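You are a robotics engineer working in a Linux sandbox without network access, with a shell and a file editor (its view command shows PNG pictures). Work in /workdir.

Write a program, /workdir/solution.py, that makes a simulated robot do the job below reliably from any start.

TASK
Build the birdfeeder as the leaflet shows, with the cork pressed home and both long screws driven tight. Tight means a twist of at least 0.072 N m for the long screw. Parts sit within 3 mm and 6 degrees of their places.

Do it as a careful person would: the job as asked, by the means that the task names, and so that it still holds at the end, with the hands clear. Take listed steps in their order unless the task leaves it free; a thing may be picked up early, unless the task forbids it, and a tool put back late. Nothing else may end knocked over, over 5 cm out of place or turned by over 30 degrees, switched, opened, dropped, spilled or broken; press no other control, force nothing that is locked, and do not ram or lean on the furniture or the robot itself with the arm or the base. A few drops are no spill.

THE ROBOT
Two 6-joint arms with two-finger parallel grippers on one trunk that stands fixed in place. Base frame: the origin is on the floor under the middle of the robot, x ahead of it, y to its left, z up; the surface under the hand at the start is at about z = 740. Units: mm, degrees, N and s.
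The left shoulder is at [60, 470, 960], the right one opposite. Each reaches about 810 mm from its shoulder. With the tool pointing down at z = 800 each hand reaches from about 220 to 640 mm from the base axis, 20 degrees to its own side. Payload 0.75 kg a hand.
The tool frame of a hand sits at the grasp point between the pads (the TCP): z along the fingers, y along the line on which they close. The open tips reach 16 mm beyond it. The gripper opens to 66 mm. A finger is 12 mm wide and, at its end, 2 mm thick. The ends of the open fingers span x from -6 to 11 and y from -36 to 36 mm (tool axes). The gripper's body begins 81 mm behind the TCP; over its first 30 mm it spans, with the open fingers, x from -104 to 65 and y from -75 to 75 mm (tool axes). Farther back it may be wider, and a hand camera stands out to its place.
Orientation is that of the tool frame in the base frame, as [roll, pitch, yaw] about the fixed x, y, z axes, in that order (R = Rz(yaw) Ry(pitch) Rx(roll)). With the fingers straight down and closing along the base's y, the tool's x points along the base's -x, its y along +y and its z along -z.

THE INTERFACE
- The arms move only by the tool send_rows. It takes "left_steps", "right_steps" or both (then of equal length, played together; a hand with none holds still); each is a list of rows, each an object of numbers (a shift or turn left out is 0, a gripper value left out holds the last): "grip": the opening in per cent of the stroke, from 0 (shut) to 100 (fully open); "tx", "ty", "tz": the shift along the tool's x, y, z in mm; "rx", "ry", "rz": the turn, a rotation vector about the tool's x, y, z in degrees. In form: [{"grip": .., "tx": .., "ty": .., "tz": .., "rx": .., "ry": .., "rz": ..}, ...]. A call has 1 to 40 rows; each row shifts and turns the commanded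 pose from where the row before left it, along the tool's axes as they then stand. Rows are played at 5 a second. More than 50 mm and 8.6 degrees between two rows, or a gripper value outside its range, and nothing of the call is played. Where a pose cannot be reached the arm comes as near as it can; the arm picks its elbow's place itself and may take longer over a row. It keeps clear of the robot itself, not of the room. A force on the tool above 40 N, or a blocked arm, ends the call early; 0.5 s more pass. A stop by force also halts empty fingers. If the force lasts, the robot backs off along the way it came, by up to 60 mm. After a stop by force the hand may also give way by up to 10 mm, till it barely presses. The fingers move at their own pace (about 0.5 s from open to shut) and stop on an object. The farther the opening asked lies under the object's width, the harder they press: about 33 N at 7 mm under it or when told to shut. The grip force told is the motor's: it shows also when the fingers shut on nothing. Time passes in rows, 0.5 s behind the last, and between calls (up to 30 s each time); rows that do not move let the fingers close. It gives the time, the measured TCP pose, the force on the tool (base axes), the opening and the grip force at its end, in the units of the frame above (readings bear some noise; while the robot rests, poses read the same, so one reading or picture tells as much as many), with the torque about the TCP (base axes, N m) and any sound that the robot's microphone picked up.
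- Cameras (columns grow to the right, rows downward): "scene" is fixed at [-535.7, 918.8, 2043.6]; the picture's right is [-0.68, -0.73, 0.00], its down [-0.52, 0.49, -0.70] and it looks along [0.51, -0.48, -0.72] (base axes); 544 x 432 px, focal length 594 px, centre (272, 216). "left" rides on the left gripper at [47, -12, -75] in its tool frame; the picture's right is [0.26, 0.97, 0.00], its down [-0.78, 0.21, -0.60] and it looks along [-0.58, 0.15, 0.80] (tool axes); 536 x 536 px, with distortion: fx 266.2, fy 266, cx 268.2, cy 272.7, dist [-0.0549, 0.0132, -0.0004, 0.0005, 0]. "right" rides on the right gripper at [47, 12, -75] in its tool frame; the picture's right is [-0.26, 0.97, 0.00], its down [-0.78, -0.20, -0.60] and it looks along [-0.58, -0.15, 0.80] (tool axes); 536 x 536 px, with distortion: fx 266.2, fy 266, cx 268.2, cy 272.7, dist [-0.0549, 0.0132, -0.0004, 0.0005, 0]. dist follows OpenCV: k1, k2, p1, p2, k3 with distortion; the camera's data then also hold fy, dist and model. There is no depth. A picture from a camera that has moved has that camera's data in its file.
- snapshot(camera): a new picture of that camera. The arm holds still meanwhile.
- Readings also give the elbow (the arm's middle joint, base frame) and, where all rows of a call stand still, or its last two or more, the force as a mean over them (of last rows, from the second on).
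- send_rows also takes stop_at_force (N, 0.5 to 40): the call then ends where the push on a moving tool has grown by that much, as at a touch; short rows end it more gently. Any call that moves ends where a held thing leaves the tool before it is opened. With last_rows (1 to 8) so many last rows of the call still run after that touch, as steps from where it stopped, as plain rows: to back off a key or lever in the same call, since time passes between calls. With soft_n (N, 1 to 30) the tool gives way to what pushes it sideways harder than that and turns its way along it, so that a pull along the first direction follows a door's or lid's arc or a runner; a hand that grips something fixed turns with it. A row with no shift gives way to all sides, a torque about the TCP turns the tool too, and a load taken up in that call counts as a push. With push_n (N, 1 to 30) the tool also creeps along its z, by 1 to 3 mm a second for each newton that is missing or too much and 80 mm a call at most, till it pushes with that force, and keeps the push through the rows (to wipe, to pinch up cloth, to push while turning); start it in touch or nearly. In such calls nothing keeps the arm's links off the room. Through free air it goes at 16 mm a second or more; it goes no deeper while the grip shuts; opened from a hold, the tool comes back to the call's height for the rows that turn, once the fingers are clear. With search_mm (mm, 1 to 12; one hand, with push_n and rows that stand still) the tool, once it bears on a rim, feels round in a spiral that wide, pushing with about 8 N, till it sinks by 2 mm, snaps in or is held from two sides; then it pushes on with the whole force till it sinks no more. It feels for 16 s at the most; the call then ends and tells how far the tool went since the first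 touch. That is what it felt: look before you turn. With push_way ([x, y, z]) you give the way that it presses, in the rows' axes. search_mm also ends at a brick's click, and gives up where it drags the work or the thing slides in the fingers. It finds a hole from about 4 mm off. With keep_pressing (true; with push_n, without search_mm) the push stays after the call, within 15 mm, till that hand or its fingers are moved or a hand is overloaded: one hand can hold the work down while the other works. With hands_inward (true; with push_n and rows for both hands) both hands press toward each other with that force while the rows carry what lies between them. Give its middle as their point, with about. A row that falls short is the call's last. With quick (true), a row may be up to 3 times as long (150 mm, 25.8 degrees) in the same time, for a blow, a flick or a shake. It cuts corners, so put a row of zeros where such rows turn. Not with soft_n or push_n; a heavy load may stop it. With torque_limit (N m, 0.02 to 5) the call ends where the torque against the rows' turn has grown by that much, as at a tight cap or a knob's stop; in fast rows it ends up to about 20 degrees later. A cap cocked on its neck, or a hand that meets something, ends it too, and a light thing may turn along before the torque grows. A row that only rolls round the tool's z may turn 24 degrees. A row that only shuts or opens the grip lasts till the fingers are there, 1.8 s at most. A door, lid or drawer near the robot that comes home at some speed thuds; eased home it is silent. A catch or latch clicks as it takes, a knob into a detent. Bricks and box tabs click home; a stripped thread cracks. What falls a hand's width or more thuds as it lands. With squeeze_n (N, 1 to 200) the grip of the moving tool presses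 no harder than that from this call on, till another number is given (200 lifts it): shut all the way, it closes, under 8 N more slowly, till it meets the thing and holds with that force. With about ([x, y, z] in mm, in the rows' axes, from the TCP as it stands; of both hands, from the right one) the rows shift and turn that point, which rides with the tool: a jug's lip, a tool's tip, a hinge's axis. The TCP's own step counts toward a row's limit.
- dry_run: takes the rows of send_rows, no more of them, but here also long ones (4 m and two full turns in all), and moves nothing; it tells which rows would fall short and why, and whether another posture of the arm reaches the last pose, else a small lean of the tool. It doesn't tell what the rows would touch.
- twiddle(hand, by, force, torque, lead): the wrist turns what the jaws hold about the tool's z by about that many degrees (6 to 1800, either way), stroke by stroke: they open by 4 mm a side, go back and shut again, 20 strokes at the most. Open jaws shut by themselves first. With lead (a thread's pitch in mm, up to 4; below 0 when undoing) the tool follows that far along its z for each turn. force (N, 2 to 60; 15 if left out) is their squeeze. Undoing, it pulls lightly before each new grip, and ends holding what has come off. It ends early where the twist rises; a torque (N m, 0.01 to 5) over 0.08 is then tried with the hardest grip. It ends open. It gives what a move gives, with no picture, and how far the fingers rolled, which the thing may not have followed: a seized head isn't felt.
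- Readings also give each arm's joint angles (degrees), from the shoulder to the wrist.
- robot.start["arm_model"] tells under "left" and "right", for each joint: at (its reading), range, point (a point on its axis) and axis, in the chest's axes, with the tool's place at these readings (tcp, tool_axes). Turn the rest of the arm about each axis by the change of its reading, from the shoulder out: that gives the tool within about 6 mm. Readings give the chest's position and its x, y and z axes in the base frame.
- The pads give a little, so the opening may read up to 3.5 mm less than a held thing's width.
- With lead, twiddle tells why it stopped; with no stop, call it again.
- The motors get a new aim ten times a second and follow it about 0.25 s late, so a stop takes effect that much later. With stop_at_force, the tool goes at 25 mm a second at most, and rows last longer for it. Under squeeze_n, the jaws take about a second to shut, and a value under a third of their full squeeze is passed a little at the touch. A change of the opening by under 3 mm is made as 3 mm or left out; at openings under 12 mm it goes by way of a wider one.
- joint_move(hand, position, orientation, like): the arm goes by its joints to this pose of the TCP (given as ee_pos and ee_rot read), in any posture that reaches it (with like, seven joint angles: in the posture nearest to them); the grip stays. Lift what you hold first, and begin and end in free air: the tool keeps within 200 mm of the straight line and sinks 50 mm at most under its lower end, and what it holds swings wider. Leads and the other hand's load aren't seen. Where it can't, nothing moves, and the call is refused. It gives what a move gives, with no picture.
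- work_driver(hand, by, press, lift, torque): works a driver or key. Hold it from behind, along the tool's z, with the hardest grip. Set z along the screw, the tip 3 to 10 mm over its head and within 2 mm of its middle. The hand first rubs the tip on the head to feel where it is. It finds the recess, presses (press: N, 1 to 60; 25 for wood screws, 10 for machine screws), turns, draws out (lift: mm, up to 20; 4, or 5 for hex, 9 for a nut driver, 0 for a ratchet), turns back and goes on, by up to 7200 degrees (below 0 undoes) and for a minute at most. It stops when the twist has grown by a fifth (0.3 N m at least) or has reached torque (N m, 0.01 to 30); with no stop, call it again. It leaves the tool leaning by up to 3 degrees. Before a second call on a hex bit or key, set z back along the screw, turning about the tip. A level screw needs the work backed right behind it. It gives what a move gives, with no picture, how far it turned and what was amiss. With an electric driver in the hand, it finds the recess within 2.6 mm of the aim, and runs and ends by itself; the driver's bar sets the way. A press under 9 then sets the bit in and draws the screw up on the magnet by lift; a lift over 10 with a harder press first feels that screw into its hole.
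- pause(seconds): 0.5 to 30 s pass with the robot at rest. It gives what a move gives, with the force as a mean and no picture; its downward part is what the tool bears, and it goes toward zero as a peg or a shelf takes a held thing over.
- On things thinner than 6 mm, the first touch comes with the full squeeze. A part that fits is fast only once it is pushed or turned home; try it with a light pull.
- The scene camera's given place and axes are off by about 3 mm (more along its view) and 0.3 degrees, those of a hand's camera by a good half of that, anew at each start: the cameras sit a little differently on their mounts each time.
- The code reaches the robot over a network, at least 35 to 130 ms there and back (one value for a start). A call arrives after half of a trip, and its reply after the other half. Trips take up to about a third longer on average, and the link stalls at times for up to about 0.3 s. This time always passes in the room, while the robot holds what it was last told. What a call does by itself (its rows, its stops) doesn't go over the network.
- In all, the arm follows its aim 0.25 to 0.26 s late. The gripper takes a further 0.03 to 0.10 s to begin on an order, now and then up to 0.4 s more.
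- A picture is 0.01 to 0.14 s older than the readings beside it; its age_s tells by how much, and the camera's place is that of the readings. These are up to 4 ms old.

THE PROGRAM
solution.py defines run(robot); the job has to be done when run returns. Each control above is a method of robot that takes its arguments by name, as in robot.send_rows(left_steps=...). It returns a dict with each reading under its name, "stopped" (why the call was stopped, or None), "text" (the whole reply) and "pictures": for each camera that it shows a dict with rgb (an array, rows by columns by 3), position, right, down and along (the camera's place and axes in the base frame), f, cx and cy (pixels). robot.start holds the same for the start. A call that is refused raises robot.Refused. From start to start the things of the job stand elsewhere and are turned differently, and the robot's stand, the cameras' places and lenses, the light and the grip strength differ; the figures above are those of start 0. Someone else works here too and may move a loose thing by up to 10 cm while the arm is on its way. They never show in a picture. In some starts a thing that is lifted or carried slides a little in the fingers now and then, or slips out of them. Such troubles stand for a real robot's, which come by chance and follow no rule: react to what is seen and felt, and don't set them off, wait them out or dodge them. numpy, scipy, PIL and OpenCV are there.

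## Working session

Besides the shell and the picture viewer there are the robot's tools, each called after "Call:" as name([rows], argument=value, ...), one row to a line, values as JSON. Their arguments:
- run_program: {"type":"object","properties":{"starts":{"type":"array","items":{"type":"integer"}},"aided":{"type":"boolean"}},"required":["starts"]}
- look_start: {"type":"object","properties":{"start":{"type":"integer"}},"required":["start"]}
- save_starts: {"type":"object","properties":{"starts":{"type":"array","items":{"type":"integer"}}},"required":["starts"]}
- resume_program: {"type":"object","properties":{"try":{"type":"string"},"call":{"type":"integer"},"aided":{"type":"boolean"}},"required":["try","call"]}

Start 0 reads:
t: 0.0
left_ee_pos: [307.4, 176.0, 1061.4]
left_ee_rot: [179.1, -0.8, 179.8]
left_force: [1.1, -0.8, -0.4]
left_wrist_torque: [0.03, 0.01, 0.0]
left_grip_width: 65.9
left_gripper_force: 0.0
left_joint angles: [49.9, 5.6, 0.0, 82.8, 0.0, 92.8, 49.7]
left_elbow: [116.9, 401.9, 1253.1]
right_ee_pos: [379.0, -172.7, 982.6]
right_ee_rot: [-179.2, -0.9, -179.7]
right_force: [0.6, 0.6, 0.1]
right_wrist_torque: [-0.05, 0.02, 0.0]
right_grip_width: 65.9
right_gripper_force: 0.1
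right_joint angles: [43.0, 17.0, 0.0, 82.1, 0.0, 82.2, 42.6]
right_elbow: [165.9, -371.9, 1229.9]
chest position: [0.1, -0.1, 959.8]
chest axes: [[1.0, -0.0002, 0.0], [0.0002, 1.0, 0.0], [0.0, 0.0, 1.0]]
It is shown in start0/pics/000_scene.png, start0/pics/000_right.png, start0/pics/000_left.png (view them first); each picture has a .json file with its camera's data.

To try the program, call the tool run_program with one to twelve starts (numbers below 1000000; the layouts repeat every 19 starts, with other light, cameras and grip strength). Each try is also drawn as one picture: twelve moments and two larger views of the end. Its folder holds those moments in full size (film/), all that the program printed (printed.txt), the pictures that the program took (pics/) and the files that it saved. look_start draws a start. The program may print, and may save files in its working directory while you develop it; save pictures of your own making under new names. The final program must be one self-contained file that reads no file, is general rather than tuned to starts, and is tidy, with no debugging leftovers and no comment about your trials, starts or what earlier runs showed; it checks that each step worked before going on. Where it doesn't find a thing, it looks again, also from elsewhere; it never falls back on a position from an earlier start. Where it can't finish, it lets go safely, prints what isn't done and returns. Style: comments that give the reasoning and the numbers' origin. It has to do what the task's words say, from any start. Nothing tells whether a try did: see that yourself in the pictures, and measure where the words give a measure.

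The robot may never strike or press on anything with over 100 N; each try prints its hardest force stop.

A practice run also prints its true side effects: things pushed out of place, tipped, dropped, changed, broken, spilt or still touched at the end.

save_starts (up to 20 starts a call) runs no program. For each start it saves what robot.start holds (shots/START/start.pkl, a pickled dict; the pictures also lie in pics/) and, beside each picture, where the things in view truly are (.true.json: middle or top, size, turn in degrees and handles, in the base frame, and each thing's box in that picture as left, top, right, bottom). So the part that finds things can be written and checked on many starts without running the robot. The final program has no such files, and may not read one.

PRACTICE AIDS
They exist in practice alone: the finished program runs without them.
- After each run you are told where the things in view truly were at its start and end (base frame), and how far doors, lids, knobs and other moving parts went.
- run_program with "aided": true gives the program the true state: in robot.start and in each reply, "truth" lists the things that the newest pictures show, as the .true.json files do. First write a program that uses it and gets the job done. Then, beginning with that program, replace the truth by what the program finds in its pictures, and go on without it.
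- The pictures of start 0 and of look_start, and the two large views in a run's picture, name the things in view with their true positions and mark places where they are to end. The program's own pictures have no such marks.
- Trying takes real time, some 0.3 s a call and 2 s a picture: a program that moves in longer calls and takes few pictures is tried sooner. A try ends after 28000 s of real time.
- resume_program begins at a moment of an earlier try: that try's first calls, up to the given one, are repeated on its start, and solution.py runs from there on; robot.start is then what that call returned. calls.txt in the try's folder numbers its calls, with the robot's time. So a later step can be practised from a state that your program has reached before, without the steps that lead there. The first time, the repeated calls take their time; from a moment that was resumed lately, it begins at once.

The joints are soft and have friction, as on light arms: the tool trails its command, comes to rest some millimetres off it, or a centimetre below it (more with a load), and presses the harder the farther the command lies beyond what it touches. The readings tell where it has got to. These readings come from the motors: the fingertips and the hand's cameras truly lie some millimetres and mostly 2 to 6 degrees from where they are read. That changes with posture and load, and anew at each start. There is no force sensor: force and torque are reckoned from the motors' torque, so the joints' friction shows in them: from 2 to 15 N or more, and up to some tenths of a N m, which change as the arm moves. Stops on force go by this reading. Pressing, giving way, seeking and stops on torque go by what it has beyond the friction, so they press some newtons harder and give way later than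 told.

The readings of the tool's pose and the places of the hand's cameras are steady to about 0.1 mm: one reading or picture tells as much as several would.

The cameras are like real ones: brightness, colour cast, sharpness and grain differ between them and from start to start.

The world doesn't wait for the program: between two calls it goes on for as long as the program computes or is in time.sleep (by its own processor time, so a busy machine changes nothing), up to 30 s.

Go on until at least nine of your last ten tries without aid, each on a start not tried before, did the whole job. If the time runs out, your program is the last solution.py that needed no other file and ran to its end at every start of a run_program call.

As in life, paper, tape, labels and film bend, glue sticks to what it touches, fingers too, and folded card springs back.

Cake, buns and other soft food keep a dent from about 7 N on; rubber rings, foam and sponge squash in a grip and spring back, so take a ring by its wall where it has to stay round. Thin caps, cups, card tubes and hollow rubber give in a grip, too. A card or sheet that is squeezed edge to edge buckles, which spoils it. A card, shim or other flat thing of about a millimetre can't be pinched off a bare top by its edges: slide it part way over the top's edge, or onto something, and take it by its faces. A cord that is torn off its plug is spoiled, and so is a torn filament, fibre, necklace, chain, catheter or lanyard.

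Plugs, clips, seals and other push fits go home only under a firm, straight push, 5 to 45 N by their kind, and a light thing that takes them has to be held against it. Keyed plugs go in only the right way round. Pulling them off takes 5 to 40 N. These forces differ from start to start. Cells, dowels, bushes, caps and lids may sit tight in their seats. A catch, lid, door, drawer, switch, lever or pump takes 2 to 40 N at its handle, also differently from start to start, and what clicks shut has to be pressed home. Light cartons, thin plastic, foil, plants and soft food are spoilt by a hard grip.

```bash
cd /workdir; ls -laR . | head -50; cat start0/pics/*.json; nproc; free -g; python3 -c "import cv2, scipy, numpy; print(cv2.__version__, scipy.__version__, numpy.__version__)"; pip list 2>/dev/null
```

```text
.:
total 16
drwxr-xr-x  4 agent agent 4096 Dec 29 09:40 .
drwxr-xr-x 22 root  root  4096 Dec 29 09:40 ..
drwxr-xr-x  2 agent agent 4096 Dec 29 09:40 pics
drwxr-xr-x  3 agent agent 4096 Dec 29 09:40 start0

./pics:
total 8
drwxr-xr-x 2 agent agent 4096 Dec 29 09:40 .
drwxr-xr-x 4 agent agent 4096 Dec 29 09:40 ..

./start0:
total 12
drwxr-xr-x 3 agent agent 4096 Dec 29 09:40 .
drwxr-xr-x 4 agent agent 4096 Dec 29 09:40 ..
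drwxr-xr-x 2 agent agent 4096 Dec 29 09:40 pics

./start0/pics:
total 1184
drwxr-xr-x 2 agent agent   4096 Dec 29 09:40 .
drwxr-xr-x 3 agent agent   4096 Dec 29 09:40 ..
-rw-r--r-- 1 agent agent    275 Jan  1  1970 000_left.json
-rw-r--r-- 1 agent agent 426489 Jan  1  1970 000_left.png
-rw-r--r-- 1 agent agent    277 Jan  1  1970 000_right.json
-rw-r--r-- 1 agent agent 415906 Jan  1  1970 000_right.png
-rw-r--r-- 1 agent agent    195 Jan  1  1970 000_scene.json
-rw-r--r-- 1 agent agent 340237 Jan  1  1970 000_scene.png
{"position": [260.8, 161.9, 1138.1], "right": [-0.2523, 0.9675, 0.0181], "down": [0.7844, 0.1935, 0.5892], "along": [0.5666, 0.1628, -0.8077], "f": 266.2, "cx": 268.2, "cy": 272.7, "fy": 266.0, "dist": [-0.0549, 0.0132, -0.0004, 0.0005, 0], "model": "radial", "age_s": 0.044}{"position": [333.6, -159.0, 1057.1], "right": [0.2504, 0.968, -0.0187], "down": [0.7866, -0.1922, 0.5868], "along": [0.5643, -0.1617, -0.8096], "f": 266.2, "cx": 268.2, "cy": 272.7, "fy": 266.0, "dist": [-0.0549, 0.0132, -0.0004, 0.0005, 0], "model": "radial", "age_s": 0.029}{"position": [-535.7, 918.8, 2043.6], "right": [-0.6834, -0.73, 0.0], "down": [-0.5238, 0.4904, -0.6965], "along": [0.5085, -0.476, -0.7175], "f": 593.5, "cx": 272.0, "cy": 216.0, "age_s": 0.033}2
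               total        used        free      shared  buff/cache   available
Mem:               3           0           3           0           0           3
Swap:              0           0           0
4.12.0 1.16.1 2.3.5
```

View /workdir/start0/pics/000_scene.png

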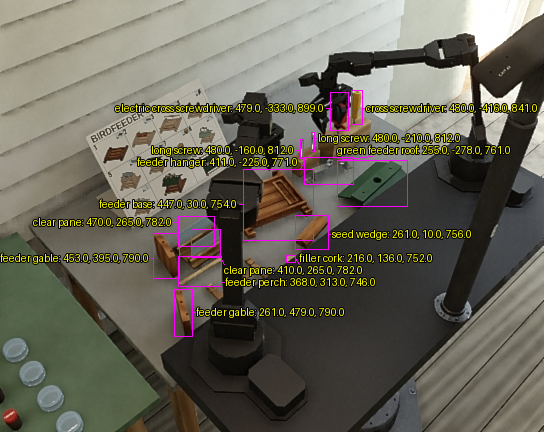

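View /workdir/start0/pics/000_right.png

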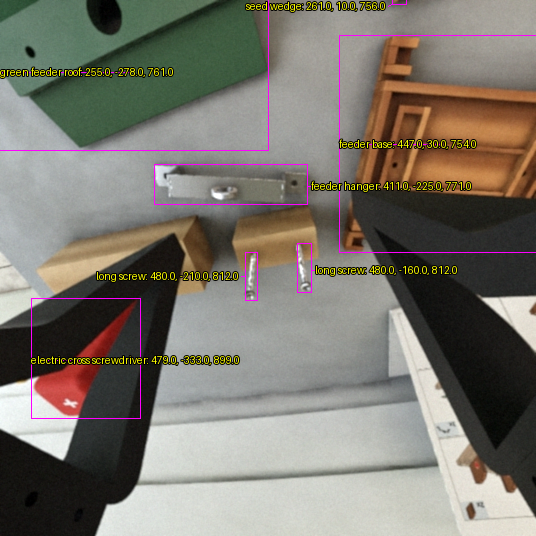

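View /workdir/start0/pics/000_left.png

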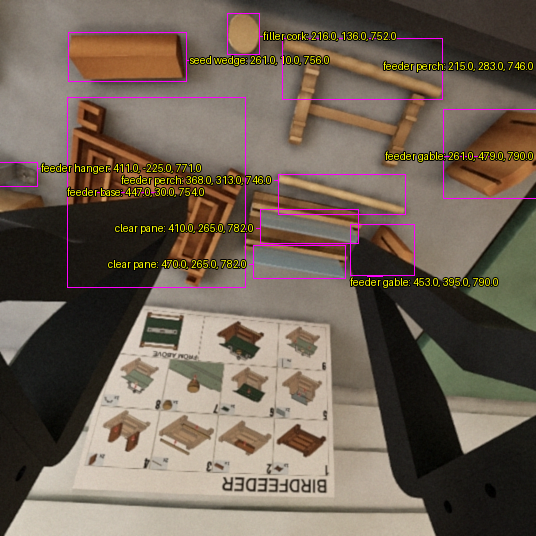

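Call:
save_starts(starts=[0,1,2,3,4,5,6,7,8,9,10,11,12,13,14,15,16,17,18])

```text
shots/0: start.pkl, pics/000_scene.true.json, pics/000_right.true.json, pics/000_left.true.json
shots/1: start.pkl, pics/000_scene.true.json, pics/000_right.true.json, pics/000_left.true.json
shots/2: start.pkl, pics/000_scene.true.json, pics/000_right.true.json, pics/000_left.true.json
shots/3: start.pkl, pics/000_scene.true.json, pics/000_right.true.json, pics/000_left.true.json
shots/4: start.pkl, pics/000_scene.true.json, pics/000_right.true.json, pics/000_left.true.json
shots/5: start.pkl, pics/000_scene.true.json, pics/000_right.true.json, pics/000_left.true.json
shots/6: start.pkl, pics/000_scene.true.json, pics/000_right.true.json, pics/000_left.true.json
shots/7: start.pkl, pics/000_scene.true.json, pics/000_right.true.json, pics/000_left.true.json
shots/8: start.pkl, pics/000_scene.true.json, pics/000_right.true.json, pics/000_left.true.json
shots/9: start.pkl, pics/000_scene.true.json, pics/000_right.true.json, pics/000_left.true.json
shots/10: start.pkl, pics/000_scene.true.json, pics/000_right.true.json, pics/000_left.true.json
shots/11: start.pkl, pics/000_scene.true.json, pics/000_right.true.json, pics/000_left.true.json
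shots/12: start.pkl, pics/000_scene.true.json, pics/000_right.true.json, pics/000_left.true.json
shots/13: start.pkl, pics/000_scene.true.json, pics/000_right.true.json, pics/000_left.true.json
shots/14: start.pkl, pics/000_scene.true.json, pics/000_right.true.json, pics/000_left.true.json
shots/15: start.pkl, pics/000_scene.true.json, pics/000_right.true.json, pics/000_left.true.json
shots/16: start.pkl, pics/000_scene.true.json, pics/000_right.true.json, pics/000_left.true.json
shots/17: start.pkl, pics/000_scene.true.json, pics/000_right.true.json, pics/000_left.true.json
shots/18: start.pkl, pics/000_scene.true.json, pics/000_right.true.json, pics/000_left.true.json
```

Call:
look_start(start=1)

```text
t: 0.0
left_ee_pos: [386.4, 157.4, 979.3]
left_ee_rot: [179.1, -1.0, 179.8]
left_force: [0.1, 0.2, 0.3]
left_wrist_torque: [-0.01, 0.04, -0.01]
left_grip_width: 66.1
left_gripper_force: 0.1
left_joint angles: [43.7, 20.2, 0.0, 77.9, 0.1, 83.3, 43.5]
left_elbow: [175.0, 360.0, 1221.0]
right_ee_pos: [335.1, -108.8, 985.1]
right_ee_rot: [-179.0, -0.7, -179.7]
right_force: [-0.1, 0.2, 0.1]
right_wrist_torque: [-0.04, 0.01, 0.0]
right_grip_width: 66.1
right_gripper_force: 0.1
right_joint angles: [52.7, 20.4, 0.0, 76.4, 0.0, 84.5, 52.3]
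right_elbow: [157.0, -342.1, 1220.1]
chest position: [0.1, -0.1, 960.0]
chest axes: [[1.0, -0.0002, 0.0], [0.0002, 1.0, 0.0], [0.0, 0.0, 1.0]]
pictures: runs/002_start1/pics/000_scene.png, runs/002_start1/pics/000_right.png, runs/002_start1/pics/000_left.png
```

```bash
cd /workdir; ls shots/0 shots/0/pics; for c in scene left right; do echo $c; python3 -c "
import json
d=json.load(open('shots/0/pics/000_$c.true.json'))
print(json.dumps(d)[:6000])
"; done; python3 -c "
import pickle
d=pickle.load(open('shots/0/start.pkl','rb'))
for k,v in d.items():
    if k=='pictures':
        for c,p in v.items(): print(c,{a:(b if a!='rgb' else b.shape) for a,b in p.items()})
    else: print(k,v)
"
```

```text
shots/0:
pics
start.pkl

shots/0/pics:
000_left.json
000_left.png
000_left.true.json
000_right.json
000_right.png
000_right.true.json
000_scene.json
000_scene.png
000_scene.true.json
scene
{"time_s": 0.0, "things": [{"name": "feeder base", "centre": [447.0, 30.0, 754.0], "size": [220.0, 215.0, 28.0], "yaw": -104.0, "tilt": 0, "foot_top_z": [740.0, 768.0], "box": [243, 169, 313, 240]}, {"name": "seed wedge", "centre": [261.0, 10.0, 756.0], "size": [118.0, 40.0, 32.0], "yaw": -78.0, "tilt": 0, "foot_top_z": [740.0, 772.0], "box": [295, 215, 328, 249]}, {"name": "feeder gable", "centre": [453.0, 395.0, 790.0], "size": [18.0, 100.0, 100.0], "yaw": -99.0, "tilt": 0, "foot_top_z": [740.0, 840.0], "box": [153, 233, 179, 278]}, {"name": "clear pane", "centre": [410.0, 265.0, 782.0], "size": [143.0, 3.0, 68.0], "yaw": -90.0, "tilt": 0, "foot_top_z": [748.0, 816.0], "box": [191, 229, 220, 257]}, {"name": "feeder perch", "centre": [215.0, 283.0, 746.0], "size": [204.0, 12.0, 12.0], "yaw": -91.0, "tilt": 11, "foot_top_z": [739.0, 753.0]}, {"name": "feeder gable", "centre": [261.0, 479.0,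 790.0], "size": [18.0, 100.0, 100.0], "yaw": -115.0, "tilt": 0, "foot_top_z": [740.0, 840.0], "box": [174, 289, 192, 336]}, {"name": "clear pane", "centre": [470.0, 265.0, 782.0], "size": [143.0, 3.0, 68.0], "yaw": -90.0, "tilt": 0, "foot_top_z": [748.0, 816.0], "box": [178, 216, 214, 246]}, {"name": "feeder perch", "centre": [368.0, 313.0, 746.0], "size": [204.0, 12.0, 12.0], "yaw": -92.0, "tilt": 34, "foot_top_z": [738.0, 754.0], "box": [178, 256, 221, 286]}, {"name": "green feeder roof", "centre": [255.0, -278.0, 761.0], "size": [220.0, 148.0, 42.0], "yaw": -84.0, "tilt": 0, "foot_top_z": [740.0, 782.0], "box": [337, 160, 407, 206]}, {"name": "feeder hanger", "centre": [411.0, -225.0, 771.0], "size": [176.0, 24.0, 62.0], "yaw": -105.0, "tilt": 0, "foot_top_z": [740.0, 802.0], "box": [304, 157, 353, 184]}, {"name": "filler cork", "centre": [216.0, 136.0, 752.0], "size": [34.0, 34.0, 24.0], "yaw": 28.0, "tilt": 0, "foot_top_z": [740.0, 764.0], "box": [286, 255, 295, 262]}, {"name": "long screw", "centre": [480.0, -160.0, 812.0], "size": [9.0, 9.0, 132.0], "yaw": -90.0, "tilt": 0, "foot_top_z": [746.0, 878.0], "box": [300, 139, 303, 158]}, {"name": "long screw", "centre": [480.0, -210.0, 812.0], "size": [9.0, 9.0, 132.0], "yaw": -90.0, "tilt": 0, "foot_top_z": [746.0, 878.0], "box": [311, 132, 314, 151]}, {"name": "electric cross screwdriver", "centre": [479.0, -333.0, 899.0], "size": [42.0, 42.0, 134.0], "yaw": -90.0, "tilt": 0, "foot_top_z": [832.0, 966.0], "box": [330, 92, 348, 130]}, {"name": "cross screwdriver", "centre": [480.0, -416.0, 841.0], "size": [32.0, 28.0, 190.0], "yaw": -90.0, "tilt": 1, "foot_top_z": [746.0, 936.0], "box": [351, 90, 362, 124]}]}
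left
{"time_s": 0.0, "things": [{"name": "feeder base", "centre": [447.0, 30.0, 754.0], "size": [220.0, 215.0, 28.0], "yaw": -104.0, "tilt": 0, "foot_top_z": [740.0, 768.0], "box": [67, 97, 245, 287]}, {"name": "seed wedge", "centre": [261.0, 10.0, 756.0], "size": [118.0, 40.0, 32.0], "yaw": -78.0, "tilt": 0, "foot_top_z": [740.0, 772.0], "box": [68, 32, 186, 81]}, {"name": "feeder gable", "centre": [453.0, 395.0, 790.0], "size": [18.0, 100.0, 100.0], "yaw": -99.0, "tilt": 0, "foot_top_z": [740.0, 840.0], "box": [350, 224, 414, 275]}, {"name": "clear pane", "centre": [410.0, 265.0, 782.0], "size": [143.0, 3.0, 68.0], "yaw": -90.0, "tilt": 0, "foot_top_z": [748.0, 816.0], "box": [260, 209, 358, 243]}, {"name": "feeder perch", "centre": [215.0, 283.0, 746.0], "size": [204.0, 12.0, 12.0], "yaw": -91.0, "tilt": 11, "foot_top_z": [739.0, 753.0], "box": [282, 38, 442, 99]}, {"name": "feeder gable", "centre": [261.0, 479.0, 790.0], "size": [18.0, 100.0, 100.0], "yaw": -115.0, "tilt": 0, "foot_top_z": [740.0, 840.0], "box": [443, 109, 545, 198]}, {"name": "clear pane", "centre": [470.0, 265.0, 782.0], "size": [143.0, 3.0, 68.0], "yaw": -90.0, "tilt": 0, "foot_top_z": [748.0, 816.0], "box": [253, 245, 345, 278]}, {"name": "feeder perch", "centre": [368.0, 313.0, 746.0], "size": [204.0, 12.0, 12.0], "yaw": -92.0, "tilt": 34, "foot_top_z": [738.0, 754.0], "box": [278, 174, 405, 214]}, {"name": "green feeder roof", "centre": [255.0, -278.0, 761.0], "size": [220.0, 148.0, 42.0], "yaw": -84.0, "tilt": 0, "foot_top_z": [740.0, 782.0]}, {"name": "feeder hanger", "centre": [411.0, -225.0, 771.0], "size": [176.0, 24.0, 62.0], "yaw": -105.0, "tilt": 0, "foot_top_z": [740.0, 802.0], "box": [-8, 162, 37, 186]}, {"name": "filler cork", "centre": [216.0, 136.0, 752.0], "size": [34.0, 34.0, 24.0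], "yaw": 28.0, "tilt": 0, "foot_top_z": [740.0, 764.0], "box": [227, 13, 259, 54]}, {"name": "long screw", "centre": [480.0, -160.0, 812.0], "size": [9.0, 9.0, 132.0], "yaw": -90.0, "tilt": 0, "foot_top_z": [746.0, 878.0]}, {"name": "long screw", "centre": [480.0, -210.0, 812.0], "size": [9.0, 9.0, 132.0], "yaw": -90.0, "tilt": 0, "foot_top_z": [746.0, 878.0]}, {"name": "electric cross screwdriver", "centre": [479.0, -333.0, 899.0], "size": [42.0, 42.0, 134.0], "yaw": -90.0, "tilt": 0, "foot_top_z": [832.0, 966.0]}, {"name": "cross screwdriver", "centre": [480.0, -416.0, 841.0], "size": [32.0, 28.0, 190.0], "yaw": -90.0, "tilt": 1, "foot_top_z": [746.0, 936.0]}]}
right
{"time_s": 0.0, "things": [{"name": "feeder base", "centre": [447.0, 30.0, 754.0], "size": [220.0, 215.0, 28.0], "yaw": -104.0, "tilt": 0, "foot_top_z": [740.0, 768.0], "box": [339, 35, 546, 252]}, {"name": "seed wedge", "centre": [261.0, 10.0, 756.0], "size": [118.0, 40.0, 32.0], "yaw": -78.0, "tilt": 0, "foot_top_z": [740.0, 772.0], "box": [392, -3, 406, 4]}, {"name": "feeder gable", "centre": [453.0, 395.0, 790.0], "size": [18.0, 100.0, 100.0], "yaw": -99.0, "tilt": 0, "foot_top_z": [740.0, 840.0]}, {"name": "clear pane", "centre": [410.0, 265.0, 782.0], "size": [143.0, 3.0, 68.0], "yaw": -90.0, "tilt": 0, "foot_top_z": [748.0, 816.0]}, {"name": "feeder perch", "centre": [215.0, 283.0, 746.0], "size": [204.0, 12.0, 12.0], "yaw": -91.0, "tilt": 11, "foot_top_z": [739.0, 753.0]}, {"name": "feeder gable", "centre": [261.0, 479.0, 790.0], "size": [18.0, 100.0, 100.0], "yaw": -115.0, "tilt": 0, "foot_top_z": [740.0, 840.0]}, {"name": "clear pane", "centre": [470.0, 265.0, 782.0], "size": [143.0, 3.0, 68.0], "yaw": -90.0, "tilt": 0, "foot_top_z": [748.0, 816.0]}, {"name": "feeder perch", "centre": [368.0, 313.0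, 746.0], "size": [204.0, 12.0, 12.0], "yaw": -92.0, "tilt": 34, "foot_top_z": [738.0, 754.0]}, {"name": "green feeder roof", "centre": [255.0, -278.0, 761.0], "size": [220.0, 148.0, 42.0], "yaw": -84.0, "tilt": 0, "foot_top_z": [740.0, 782.0], "box": [-7, -5, 268, 150]}, {"name": "feeder hanger", "centre": [411.0, -225.0, 771.0], "size": [176.0, 24.0, 62.0], "yaw": -105.0, "tilt": 0, "foot_top_z": [740.0, 802.0], "box": [154, 164, 307, 204]}, {"name": "filler cork", "centre": [216.0, 136.0, 752.0], "size": [34.0, 34.0, 24.0], "yaw": 28.0, "tilt": 0, "foot_top_z": [740.0, 764.0]}, {"name": "long screw", "centre": [480.0, -160.0, 812.0], "size": [9.0, 9.0, 132.0], "yaw": -90.0, "tilt": 0, "foot_top_z": [746.0, 878.0], "box": [297, 243, 311, 292]}, {"name": "long screw", "centre": [480.0, -210.0, 812.0], "size": [9.0, 9.0, 132.0], "yaw": -90.0, "tilt": 0, "foot_top_z": [746.0, 878.0], "box": [245, 252, 257, 300]}, {"name": "electric cross screwdriver", "centre": [479.0, -333.0, 899.0], "size": [42.0, 42.0, 134.0], "yaw": -90.0, "tilt": 0, "foot_top_z": [832.0, 966.0], "box": [31, 298, 140, 418]}, {"name": "cross screwdriver", "centre": [480.0, -416.0, 841.0], "size": [32.0, 28.0, 190.0], "yaw": -90.0, "tilt": 1, "foot_top_z": [746.0, 936.0]}]}
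stopped None
text t: 0.0
left_ee_pos: [307.4, 176.0, 1061.4]
left_ee_rot: [179.1, -0.8, 179.8]
left_force: [1.1, -0.8, -0.4]
left_wrist_torque: [0.03, 0.01, 0.0]
left_grip_width: 65.9
left_gripper_force: 0.0
left_joint angles: [49.9, 5.6, 0.0, 82.8, 0.0, 92.8, 49.7]
left_elbow: [116.9, 401.9, 1253.1]
right_ee_pos: [379.0, -172.7, 982.6]
right_ee_rot: [-179.2, -0.9, -179.7]
right_force: [0.6, 0.6, 0.1]
right_wrist_torque: [-0.05, 0.02, 0.0]
right_grip_width: 65.9
right_gripper_force: 0.1
right_joint angles: [43.0, 17.0, 0.0, 82.1, 0.0, 82.2, 42.6]
right_elbow: [165.9, -371.9, 1229.9]
chest position: [0.1, -0.1, 959.8]
chest axes: [[1.0, -0.0002, 0.0], [0.0002, 1.0, 0.0], [0.0, 0.0, 1.0]]
t 0.0
left_ee_pos [307.4, 176.0, 1061.4]
left_ee_rot [179.1, -0.8, 179.8]
left_force [1.1, -0.8, -0.4]
left_wrist_torque [0.03, 0.01, 0.0]
left_grip_width 65.9
left_gripper_force 0.0
left_joint angles [49.9, 5.6, 0.0, 82.8, 0.0, 92.8, 49.7]
left_elbow [116.9, 401.9, 1253.1]
right_ee_pos [379.0, -172.7, 982.6]
right_ee_rot [-179.2, -0.9, -179.7]
right_force [0.6, 0.6, 0.1]
right_wrist_torque [-0.05, 0.02, 0.0]
right_grip_width 65.9
right_gripper_force 0.1
right_joint angles [43.0, 17.0, 0.0, 82.1, 0.0, 82.2, 42.6]
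right_elbow [165.9, -371.9, 1229.9]
chest position [0.1, -0.1, 959.8]
chest axes [[1.0, -0.0002, 0.0], [0.0002, 1.0, 0.0], [0.0, 0.0, 1.0]]
scene {'position': array([-535.7,  918.8, 2043.6]), 'right': array([-0.6834, -0.73  ,  0.    ]), 'down': array([-0.5238,  0.4904, -0.6965]), 'along': array([ 0.5085, -0.476 , -0.7175]), 'f': 593.5, 'cx': 272.0, 'cy': 216.0, 'age_s': 0.033, 'rgb': (432, 544, 3)}
right {'position': array([ 333.6, -159. , 1057.1]), 'right': array([ 0.2504,  0.968 , -0.0187]), 'down': array([ 0.7866, -0.1922,  0.5868]), 'along': array([ 0.5643, -0.1617, -0.8096]), 'f': 266.2, 'cx': 268.2, 'cy': 272.7, 'fy': 266.0, 'dist': array([-0.0549,  0.0132, -0.0004,  0.0005,  0.    ]), 'model': 'radial', 'age_s': 0.029, 'rgb': (536, 536, 3)}
left {'position': array([ 260.8,  161.9, 1138.1]), 'right': array([-0.2523,  0.9675,  0.0181]), 'down': array([0.7844, 0.1935, 0.5892]), 'along': array([ 0.5666,  0.1628, -0.8077]), 'f': 266.2, 'cx': 268.2, 'cy': 272.7, 'fy': 266.0, 'dist': array([-0.0549,  0.0132, -0.0004,  0.0005,  0.    ]), 'model': 'radial', 'age_s': 0.044, 'rgb': (536, 536, 3)}
arm_model {'left': {'at': [49.91, 5.57, 0.0, 82.83, 0.04, 92.78, 49.69], 'range': [[-175.0, 175.0], [-104.0, 70.0], [0.0, 0.0], [2.0, 178.0], [-175.0, 175.0], [-105.0, 126.0], [-175.0, 175.0]], 'point': [[60.0, 470.0, -48.0], [60.0, 470.0, 0.0], [60.0, 470.0, 0.0], [116.9, 402.4, 292.8], [245.7, 249.4, 298.4], [310.0, 172.9, 301.2], [308.6, 174.5, 196.4]], 'axis': [[0.0, 0.0, -1.0], [0.7651, 0.6439, 0.0], [0.0, 0.0, 0.0], [0.7651, 0.6439, 0.0], [-0.6437, 0.7648, -0.0279], [0.7651, 0.6439, -0.0008], [0.0139, -0.0153, 0.9998]], 'slides': [False, False, False, False, False, False, False], 'tcp': [307.3, 176.0, 101.5], 'tool_axes': [[-0.9999, 0.003, 0.0131], [0.0032, 0.9999, 0.0152], [-0.0131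, 0.0153, -0.9998]]}, 'right': {'at': [42.97, 16.97, 0.0, 82.09, 0.04, 82.24, 42.58], 'range': [[-175.0, 175.0], [-104.0, 70.0], [0.0, 0.0], [2.0, 178.0], [-175.0, 175.0], [-105.0, 126.0], [-175.0, 175.0]], 'point': [[60.0, -470.0, -48.1], [60.0, -470.0, 0.0], [60.0, -470.0, 0.0], [165.7, -371.5, 269.6], [310.3, -236.9, 238.1], [382.5, -169.6, 222.3], [380.7, -171.1, 117.6]], 'axis': [[0.0, 0.0, 1.0], [-0.6816, 0.7317, 0.0], [0.0, 0.0, 0.0], [-0.6816, 0.7317, 0.0], [0.7226, 0.6731, -0.1575], [-0.6815, 0.7318, 0.0007], [-0.0171, -0.0149, -0.9997]], 'slides': [False, False, False, False, False, False, False], 'tcp': [379.2, -172.5, 22.6], 'tool_axes': [[-0.9998, -0.0058, 0.0164], [-0.0061, 0.9999, -0.0148], [-0.0163, -0.0149, -0.9998]]}}
```

View /workdir/runs/002_start1/pics/000_scene.png

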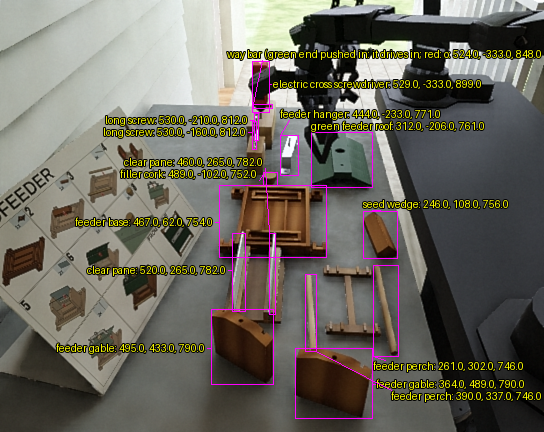

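```bash
cd /workdir; mkdir -p tmp; cat > tmp/mont.py <<'E'
import cv2,numpy as np,json,pickle
ims=[]
for s in range(19):
    d=pickle.load(open(f'shots/{s}/start.pkl','rb'))
    p=d['pictures']['scene']
    print(s,p['position'],p['along'],p['f'],p['rgb'].shape, d['left_ee_pos'],d['right_ee_pos'],d['chest position'], d['pictures']['left']['f'],d['pictures']['left']['dist'])
    im=p['rgb'][:,:,::-1].copy(); im=cv2.resize(im,(544,432)); cv2.putText(im,str(s),(5,25),0,1,(0,0,255),2)
    ims.append(im)
ims.append(ims[0]*0)
for k in range(2):
    a=ims[k*10:k*10+10]+[ims[0]*0]*2
    cv2.imwrite(f'tmp/m{k}.png',np.vstack([np.hstack(a[i*3:i*3+3]) for i in range(4)]))
for s in range(19):
    T={}
    print('---',s)
    d=json.load(open(f'shots/{s}/pics/000_scene.true.json'))
    print('; '.join(f"{t['name'].split()[-1][:6]} {t['centre'][0]:.0f},{t['centre'][1]:.0f},{t['centre'][2]:.0f} y{t.get('yaw',0):.0f}" for t in d['things']))
E
python3 tmp/mont.py
```

```text
0 [-535.7  918.8 2043.6] [ 0.5085 -0.476  -0.7175] 593.5 (432, 544, 3) [307.4, 176.0, 1061.4] [379.0, -172.7, 982.6] [0.1, -0.1, 959.8] 266.2 [-0.0549  0.0132 -0.0004  0.0005  0.    ]
1 [ 424.3  882.  1351.2] [ 0.0507 -0.8096 -0.5848] 461.9 (432, 544, 3) [386.4, 157.4, 979.3] [335.1, -108.8, 985.1] [0.1, -0.1, 960.0] 266.2 [-0.0549  0.0132 -0.0004  0.0005  0.    ]
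2 [ 240.8  647.4 1601.9] [ 0.2244 -0.532  -0.8165] 391.8 (432, 544, 3) [322.9, 145.3, 1009.4] [330.1, -124.0, 979.4] [0.0, -0.0, 960.1] 266.2 [-0.0549  0.0132 -0.0004  0.0005  0.    ]
3 [ 132.8  481.3 1576.9] [ 0.3782 -0.4683 -0.7985] 424.2 (432, 544, 3) [372.8, 188.8, 1023.7] [310.3, -170.1, 1072.8] [0.1, 0.1, 960.0] 266.2 [-0.0549  0.0132 -0.0004  0.0005  0.    ]
4 [ 286.9  713.  1558.2] [ 0.2584 -0.5815 -0.7714] 414.3 (432, 544, 3) [319.0, 153.6, 1050.3] [276.7, -82.5, 1050.8] [-0.1, -0.2, 959.9] 266.2 [-0.0549  0.0132 -0.0004  0.0005  0.    ]
5 [ 342.7  900.5 1365.4] [ 0.1095 -0.7964 -0.5948] 469.2 (432, 544, 3) [261.3, 126.3, 1071.9] [343.3, -76.3, 1006.9] [-0.1, 0.0, 959.9] 266.2 [-0.0549  0.0132 -0.0004  0.0005  0.    ]
6 [  57.3 -778.1 1402.9] [ 0.4206  0.6507 -0.6322] 558.5 (432, 544, 3) [317.8, 154.9, 1019.4] [332.3, -119.0, 1017.0] [0.1, -0.1, 959.8] 266.2 [-0.0549  0.0132 -0.0004  0.0005  0.    ]
7 [  77.8 -439.  1630.8] [ 0.3442  0.466  -0.8151] 456.1 (432, 544, 3) [366.5, 200.6, 1019.4] [337.7, -102.2, 1031.7] [-0.0, -0.1, 959.9] 266.2 [-0.0549  0.0132 -0.0004  0.0005  0.    ]
8 [  19.7  776.6 1365.3] [ 0.506  -0.6192 -0.6005] 541.3 (432, 544, 3) [434.8, 356.0, 1016.8] [338.6, -94.4, 988.5] [0.1, -0.1, 960.0] 266.2 [-0.0549  0.0132 -0.0004  0.0005  0.    ]
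9 [ 331.7  835.8 1381.3] [ 0.0931 -0.8009 -0.5915] 506.4 (432, 544, 3) [272.3, 97.6, 1058.9] [382.6, -265.7, 1003.7] [-0.1, -0.1, 959.9] 266.2 [-0.0549  0.0132 -0.0004  0.0005  0.    ]
10 [-432.3 -611.8 1557.2] [ 0.6352  0.56   -0.5318] 593.5 (432, 544, 3) [402.8, 255.0, 1005.3] [275.2, -87.9, 1057.7] [0.0, -0.0, 960.0] 266.2 [-0.0549  0.0132 -0.0004  0.0005  0.    ]
11 [ 139.7 1084.3 1528.3] [ 0.2724 -0.7871 -0.5534] 593.5 (432, 544, 3) [318.4, 154.2, 1024.7] [325.7, -136.1, 1005.6] [0.0, -0.1, 960.0] 266.2 [-0.0549  0.0132 -0.0004  0.0005  0.    ]
12 [ 127.1  493.9 1665.5] [ 0.2563 -0.4572 -0.8516] 387.8 (432, 544, 3) [337.6, 106.4, 1046.3] [391.0, -250.9, 1038.6] [-0.2, -0.3, 960.1] 266.2 [-0.0549  0.0132 -0.0004  0.0005  0.    ]
13 [ 347.   772.6 1381.9] [ 0.136  -0.7771 -0.6145] 469.2 (432, 544, 3) [278.1, 80.9, 1076.5] [268.1, -109.0, 1076.4] [-0.0, -0.2, 960.1] 266.2 [-0.0549  0.0132 -0.0004  0.0005  0.    ]
14 [ 161.1  650.7 1540.4] [ 0.2631 -0.5973 -0.7576] 433.2 (432, 544, 3) [278.4, 79.3, 1078.5] [374.8, -184.6, 1005.6] [-0.3, -0.1, 960.0] 266.2 [-0.0549  0.0132 -0.0004  0.0005  0.    ]
15 [ 174.4  802.3 1945.4] [ 0.2781 -0.4727 -0.8362] 579.1 (432, 544, 3) [359.2, 214.6, 1058.8] [267.1, -110.1, 1069.1] [0.3, -0.0, 959.9] 266.2 [-0.0549  0.0132 -0.0004  0.0005  0.    ]
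16 [ 226.1  688.3 1545.6] [ 0.2801 -0.5817 -0.7636] 409.8 (432, 544, 3) [320.7, 150.2, 1037.8] [331.9, -119.6, 1009.3] [-0.0, -0.1, 959.9] 266.2 [-0.0549  0.0132 -0.0004  0.0005  0.    ]
17 [ 303.5  750.9 1496.4] [ 0.1942 -0.6427 -0.7411] 481.2 (432, 544, 3) [301.7, 186.3, 1078.5] [337.2, -103.0, 972.9] [0.0, -0.2, 959.8] 266.2 [-0.0549  0.0132 -0.0004  0.0005  0.    ]
18 [  81.8  804.3 1384.7] [ 0.3583 -0.6907 -0.6282] 455.9 (432, 544, 3) [321.4, 147.7, 1050.4] [276.7, -81.5, 1063.7] [0.1, 0.1, 960.1] 266.2 [-0.0549  0.0132 -0.0004  0.0005  0.    ]
--- 0
base 447,30,754 y-104; wedge 261,10,756 y-78; gable 453,395,790 y-99; pane 410,265,782 y-90; perch 215,283,746 y-91; gable 261,479,790 y-115; pane 470,265,782 y-90; perch 368,313,746 y-92; roof 255,-278,761 y-84; hanger 411,-225,771 y-105; cork 216,136,752 y28; screw 480,-160,812 y-90; screw 480,-210,812 y-90; screwd 479,-333,899 y-90; screwd 480,-416,841 y-90
--- 1
base 467,62,754 y90; wedge 246,108,756 y-82; gable 495,433,790 y-121; pane 460,265,782 y-90; perch 261,302,746 y-89; gable 364,489,790 y-107; pane 520,265,782 y-90; perch 390,337,746 y-88; roof 312,-206,761 y-90; hanger 444,-233,771 y-96; cork 489,-102,752 y147; screw 530,-160,812 y-90; screw 530,-210,812 y-90; screwd 529,-333,899 y-90; o 524,-333,848 y0; screwd 530,-416,841 y-90
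--- 2
base 532,33,754 y-82; wedge 254,-25,756 y-67; gable 478,474,790 y-70; pane 460,265,782 y-90; perch 246,269,746 y-81; gable 337,467,790 y-120; pane 520,265,782 y-90; perch 349,290,756 y-90; roof 308,-235,761 y-86; hanger 467,-261,771 y-95; cork 592,-157,752 y-120; screw 530,-160,812 y-90; screw 530,-210,812 y-90; screwd 529,-332,899 y-90; screwd 530,-416,841 y-90
--- 3
base 498,-21,754 y-175; wedge 408,261,756 y-102; gable 512,352,790 y-63; pane 460,215,782 y-90; perch 239,136,746 y-105; gable 392,377,790 y-83; pane 520,215,782 y-90; perch 349,240,756 y-90; roof 367,-282,761 y-108; hanger 671,-225,771 y-89; cork 258,-112,752 y-75; screw 530,-210,812 y-90; screw 530,-260,812 y-90; screwd 529,-383,899 y-90; o 524,-383,848 y0; screwd 530,-466,841 y-90
--- 4
base 511,14,754 y29; wedge 309,90,756 y-73; gable 456,488,790 y-81; pane 510,265,782 y-90; perch 341,290,756 y-90; gable 335,442,790 y-61; pane 570,265,782 y-90; perch 463,290,746 y-88; roof 340,-278,761 y-92; hanger 466,-258,771 y-96; cork 322,-8,752 y-100; screw 580,-160,812 y-90; screw 580,-210,812 y-90; screwd 579,-332,899 y-90
--- 5
base 443,48,754 y-79; wedge 255,87,756 y-109; gable 473,521,790 y-72; pane 460,315,782 y-90; perch 244,327,746 y-78; gable 309,494,790 y-82; pane 520,315,782 y-90; perch 349,340,756 y-90; roof 305,-219,761 y-92; hanger 428,-191,771 y-85; cork 403,250,752 y-101; screw 530,-110,812 y-90; screw 530,-160,812 y-90; screwd 529,-283,899 y-90; o 524,-283,848 y0; screwd 530,-366,841 y-90
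--- 6
base 438,-23,754 y-90; wedge 247,4,756 y-106; gable 499,350,790 y-83; pane 460,215,782 y-90; perch 394,224,746 y-95; gable 273,407,790 y-118; pane 520,215,782 y-90; perch 349,240,756 y-90; roof 333,-361,761 y-113; hanger 708,-209,771 y23; cork 390,-194,752 y177; screw 530,-210,812 y-90; screw 530,-260,812 y-90; screwd 529,-383,899 y-90; o 524,-383,848 y0; shaft 530,-383,795 y0
--- 7
base 487,21,754 y-146; wedge 263,14,756 y-86; gable 554,413,790 y-104; pane 460,265,782 y-90; perch 258,306,746 y-93; gable 449,487,790 y-106; pane 520,265,782 y-90; perch 414,294,746 y-87; roof 340,-299,761 y-89; hanger 463,-308,771 y-93; cork 631,-182,752 y-16; screw 530,-160,812 y-90; screw 530,-210,812 y-90; screwd 529,-332,899 y-90; o 524,-332,848 y0; screwd 530,-416,841 y-90
--- 8
base 548,91,754 y-87; wedge 275,27,756 y-173; gable 616,467,790 y-72; pane 460,315,782 y-90; perch 271,221,746 y-68; gable 387,509,790 y-127; pane 520,315,782 y-90; perch 383,309,746 y-100; roof 345,-216,761 y-86; hanger 528,-61,771 y6; cork 384,-5,752 y-96; screw 530,-110,812 y-90; screw 530,-160,812 y-90; screwd 529,-283,899 y-90; o 524,-283,848 y0; screwd 530,-366,841 y-90
--- 9
base 366,-57,754 y-94; wedge 198,43,756 y-91; gable 414,361,790 y-69; pane 410,215,782 y-90; perch 188,228,746 y-92; gable 259,395,790 y-65; pane 470,215,782 y-90; perch 324,230,746 y-92; roof 251,-312,761 y-89; hanger 408,-365,771 y-74; cork 418,-236,752 y-179; screw 480,-210,812 y-90; screw 480,-260,812 y-90; screwd 479,-383,899 y-90; o 474,-383,848 y0; shaft 480,-383,795 y0
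--- 10
base 477,77,754 y103; wedge 286,160,756 y-95; gable 541,487,790 y-107; pane 460,315,782 y-90; perch 254,378,746 y-105; gable 423,447,790 y-86; pane 520,315,782 y-90; perch 349,340,756 y-90; roof 300,-227,761 y-96; hanger 461,-195,771 y-98; cork 288,-9,752 y-72; screw 530,-110,812 y-90; screw 530,-160,812 y-90; screwd 529,-283,899 y-90; o 524,-283,848 y0; leafle 768,224,873 y-99
--- 11
base 470,-36,754 y-95; wedge 270,-22,756 y-121; gable 457,403,790 y-81; pane 460,215,782 y-90; perch 257,184,746 y-83; gable 317,401,790 y-65; pane 520,215,782 y-90; perch 400,238,746 y-87; roof 387,-292,761 y-99; hanger 637,-126,771 y76; cork 262,-120,752 y-20; screw 530,-210,812 y-90; screw 530,-260,812 y-90; screwd 529,-383,899 y-90; o 524,-383,848 y0; screwd 530,-466,841 y-90
--- 12
base 390,-54,754 y6; wedge 208,50,756 y-88; gable 468,411,790 y-69; pane 410,215,782 y-90; perch 336,221,746 y-93; gable 340,433,790 y-107; pane 470,215,782 y-90; perch 299,240,756 y-90; roof 276,-347,761 y-109; hanger 641,-254,771 y92; cork 231,-81,752 y-57; screw 480,-210,812 y-90; screw 480,-260,812 y-90; screwd 479,-383,899 y-90; o 474,-383,848 y0; screwd 480,-466,841 y-90
--- 13
base 473,-37,754 y101; wedge 296,30,756 y-96; gable 605,326,790 y-97; pane 460,215,782 y-90; perch 229,250,746 y-95; gable 436,354,790 y-91; pane 520,215,782 y-90; perch 381,217,746 y-97; roof 295,-336,761 y-93; hanger 447,-276,771 y-97; cork 253,-65,752 y-87; screw 530,-210,812 y-90; screw 530,-260,812 y-90; screwd 529,-383,899 y-90; o 524,-383,848 y0
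--- 14
base 429,-16,754 y-81; wedge 247,-9,756 y-103; gable 533,421,790 y-55; pane 460,215,782 y-90; perch 250,210,746 y-73; gable 264,389,790 y-87; pane 520,215,782 y-90; perch 379,244,746 y-91; roof 303,-339,761 y-97; hanger 446,-258,771 y-83; cork 592,11,752 y-2; screw 530,-210,812 y-90; screw 530,-260,812 y-90; screwd 529,-383,899 y-90; o 524,-383,848 y0; screwd 530,-466,841 y-90
--- 15
base 537,51,754 y-4; wedge 289,132,756 y-87; gable 651,432,790 y-80; pane 510,315,782 y-90; perch 275,340,746 y-89; gable 509,474,790 y-100; pane 570,315,782 y-90; perch 445,295,746 y-94; roof 365,-224,761 y-92; hanger 512,-234,771 y85; cork 363,-7,752 y-125; screw 580,-110,812 y-90; screw 580,-160,812 y-90; screwd 579,-283,899 y-90; o 574,-283,848 y0; shaft 580,-283,795 y0
--- 16
base 508,32,754 y-96; wedge 324,-26,756 y-58; gable 566,476,790 y-120; pane 510,265,782 y-90; perch 295,291,746 y-96; gable 382,471,790 y-89; pane 570,265,782 y-90; perch 431,274,746 y-95; roof 346,-261,761 y-94; hanger 649,-198,771 y-115; cork 493,-221,752 y-66; screw 580,-160,812 y-90; screw 580,-210,812 y-90; screwd 579,-332,899 y-90; o 574,-332,848 y0; shaft 580,-332,795 y0
--- 17
base 531,47,754 y86; wedge 307,53,756 y-64; gable 589,406,790 y-65; pane 460,265,782 y-90; perch 220,287,746 y-93; gable 381,448,790 y-115; pane 520,265,782 y-90; perch 393,301,746 y-80; roof 301,-242,761 y-92; hanger 447,-173,771 y-116; cork 375,-49,752 y-91; screw 530,-160,812 y-90; screw 530,-210,812 y-90; screwd 529,-332,899 y-90; o 524,-332,848 y0; screwd 530,-416,841 y-90
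--- 18
base 429,10,754 y-114; wedge 245,53,756 y-87; gable 395,445,790 y-56; pane 410,265,782 y-90; perch 205,301,746 y-86; gable 281,486,790 y-95; pane 470,265,782 y-90; perch 333,305,746 y-91; roof 266,-302,761 y-102; hanger 416,-241,771 y-95; cork 245,-129,752 y-18; screw 480,-160,812 y-90; screw 480,-210,812 y-90; screwd 479,-332,899 y-90; screwd 480,-416,841 y-90
```

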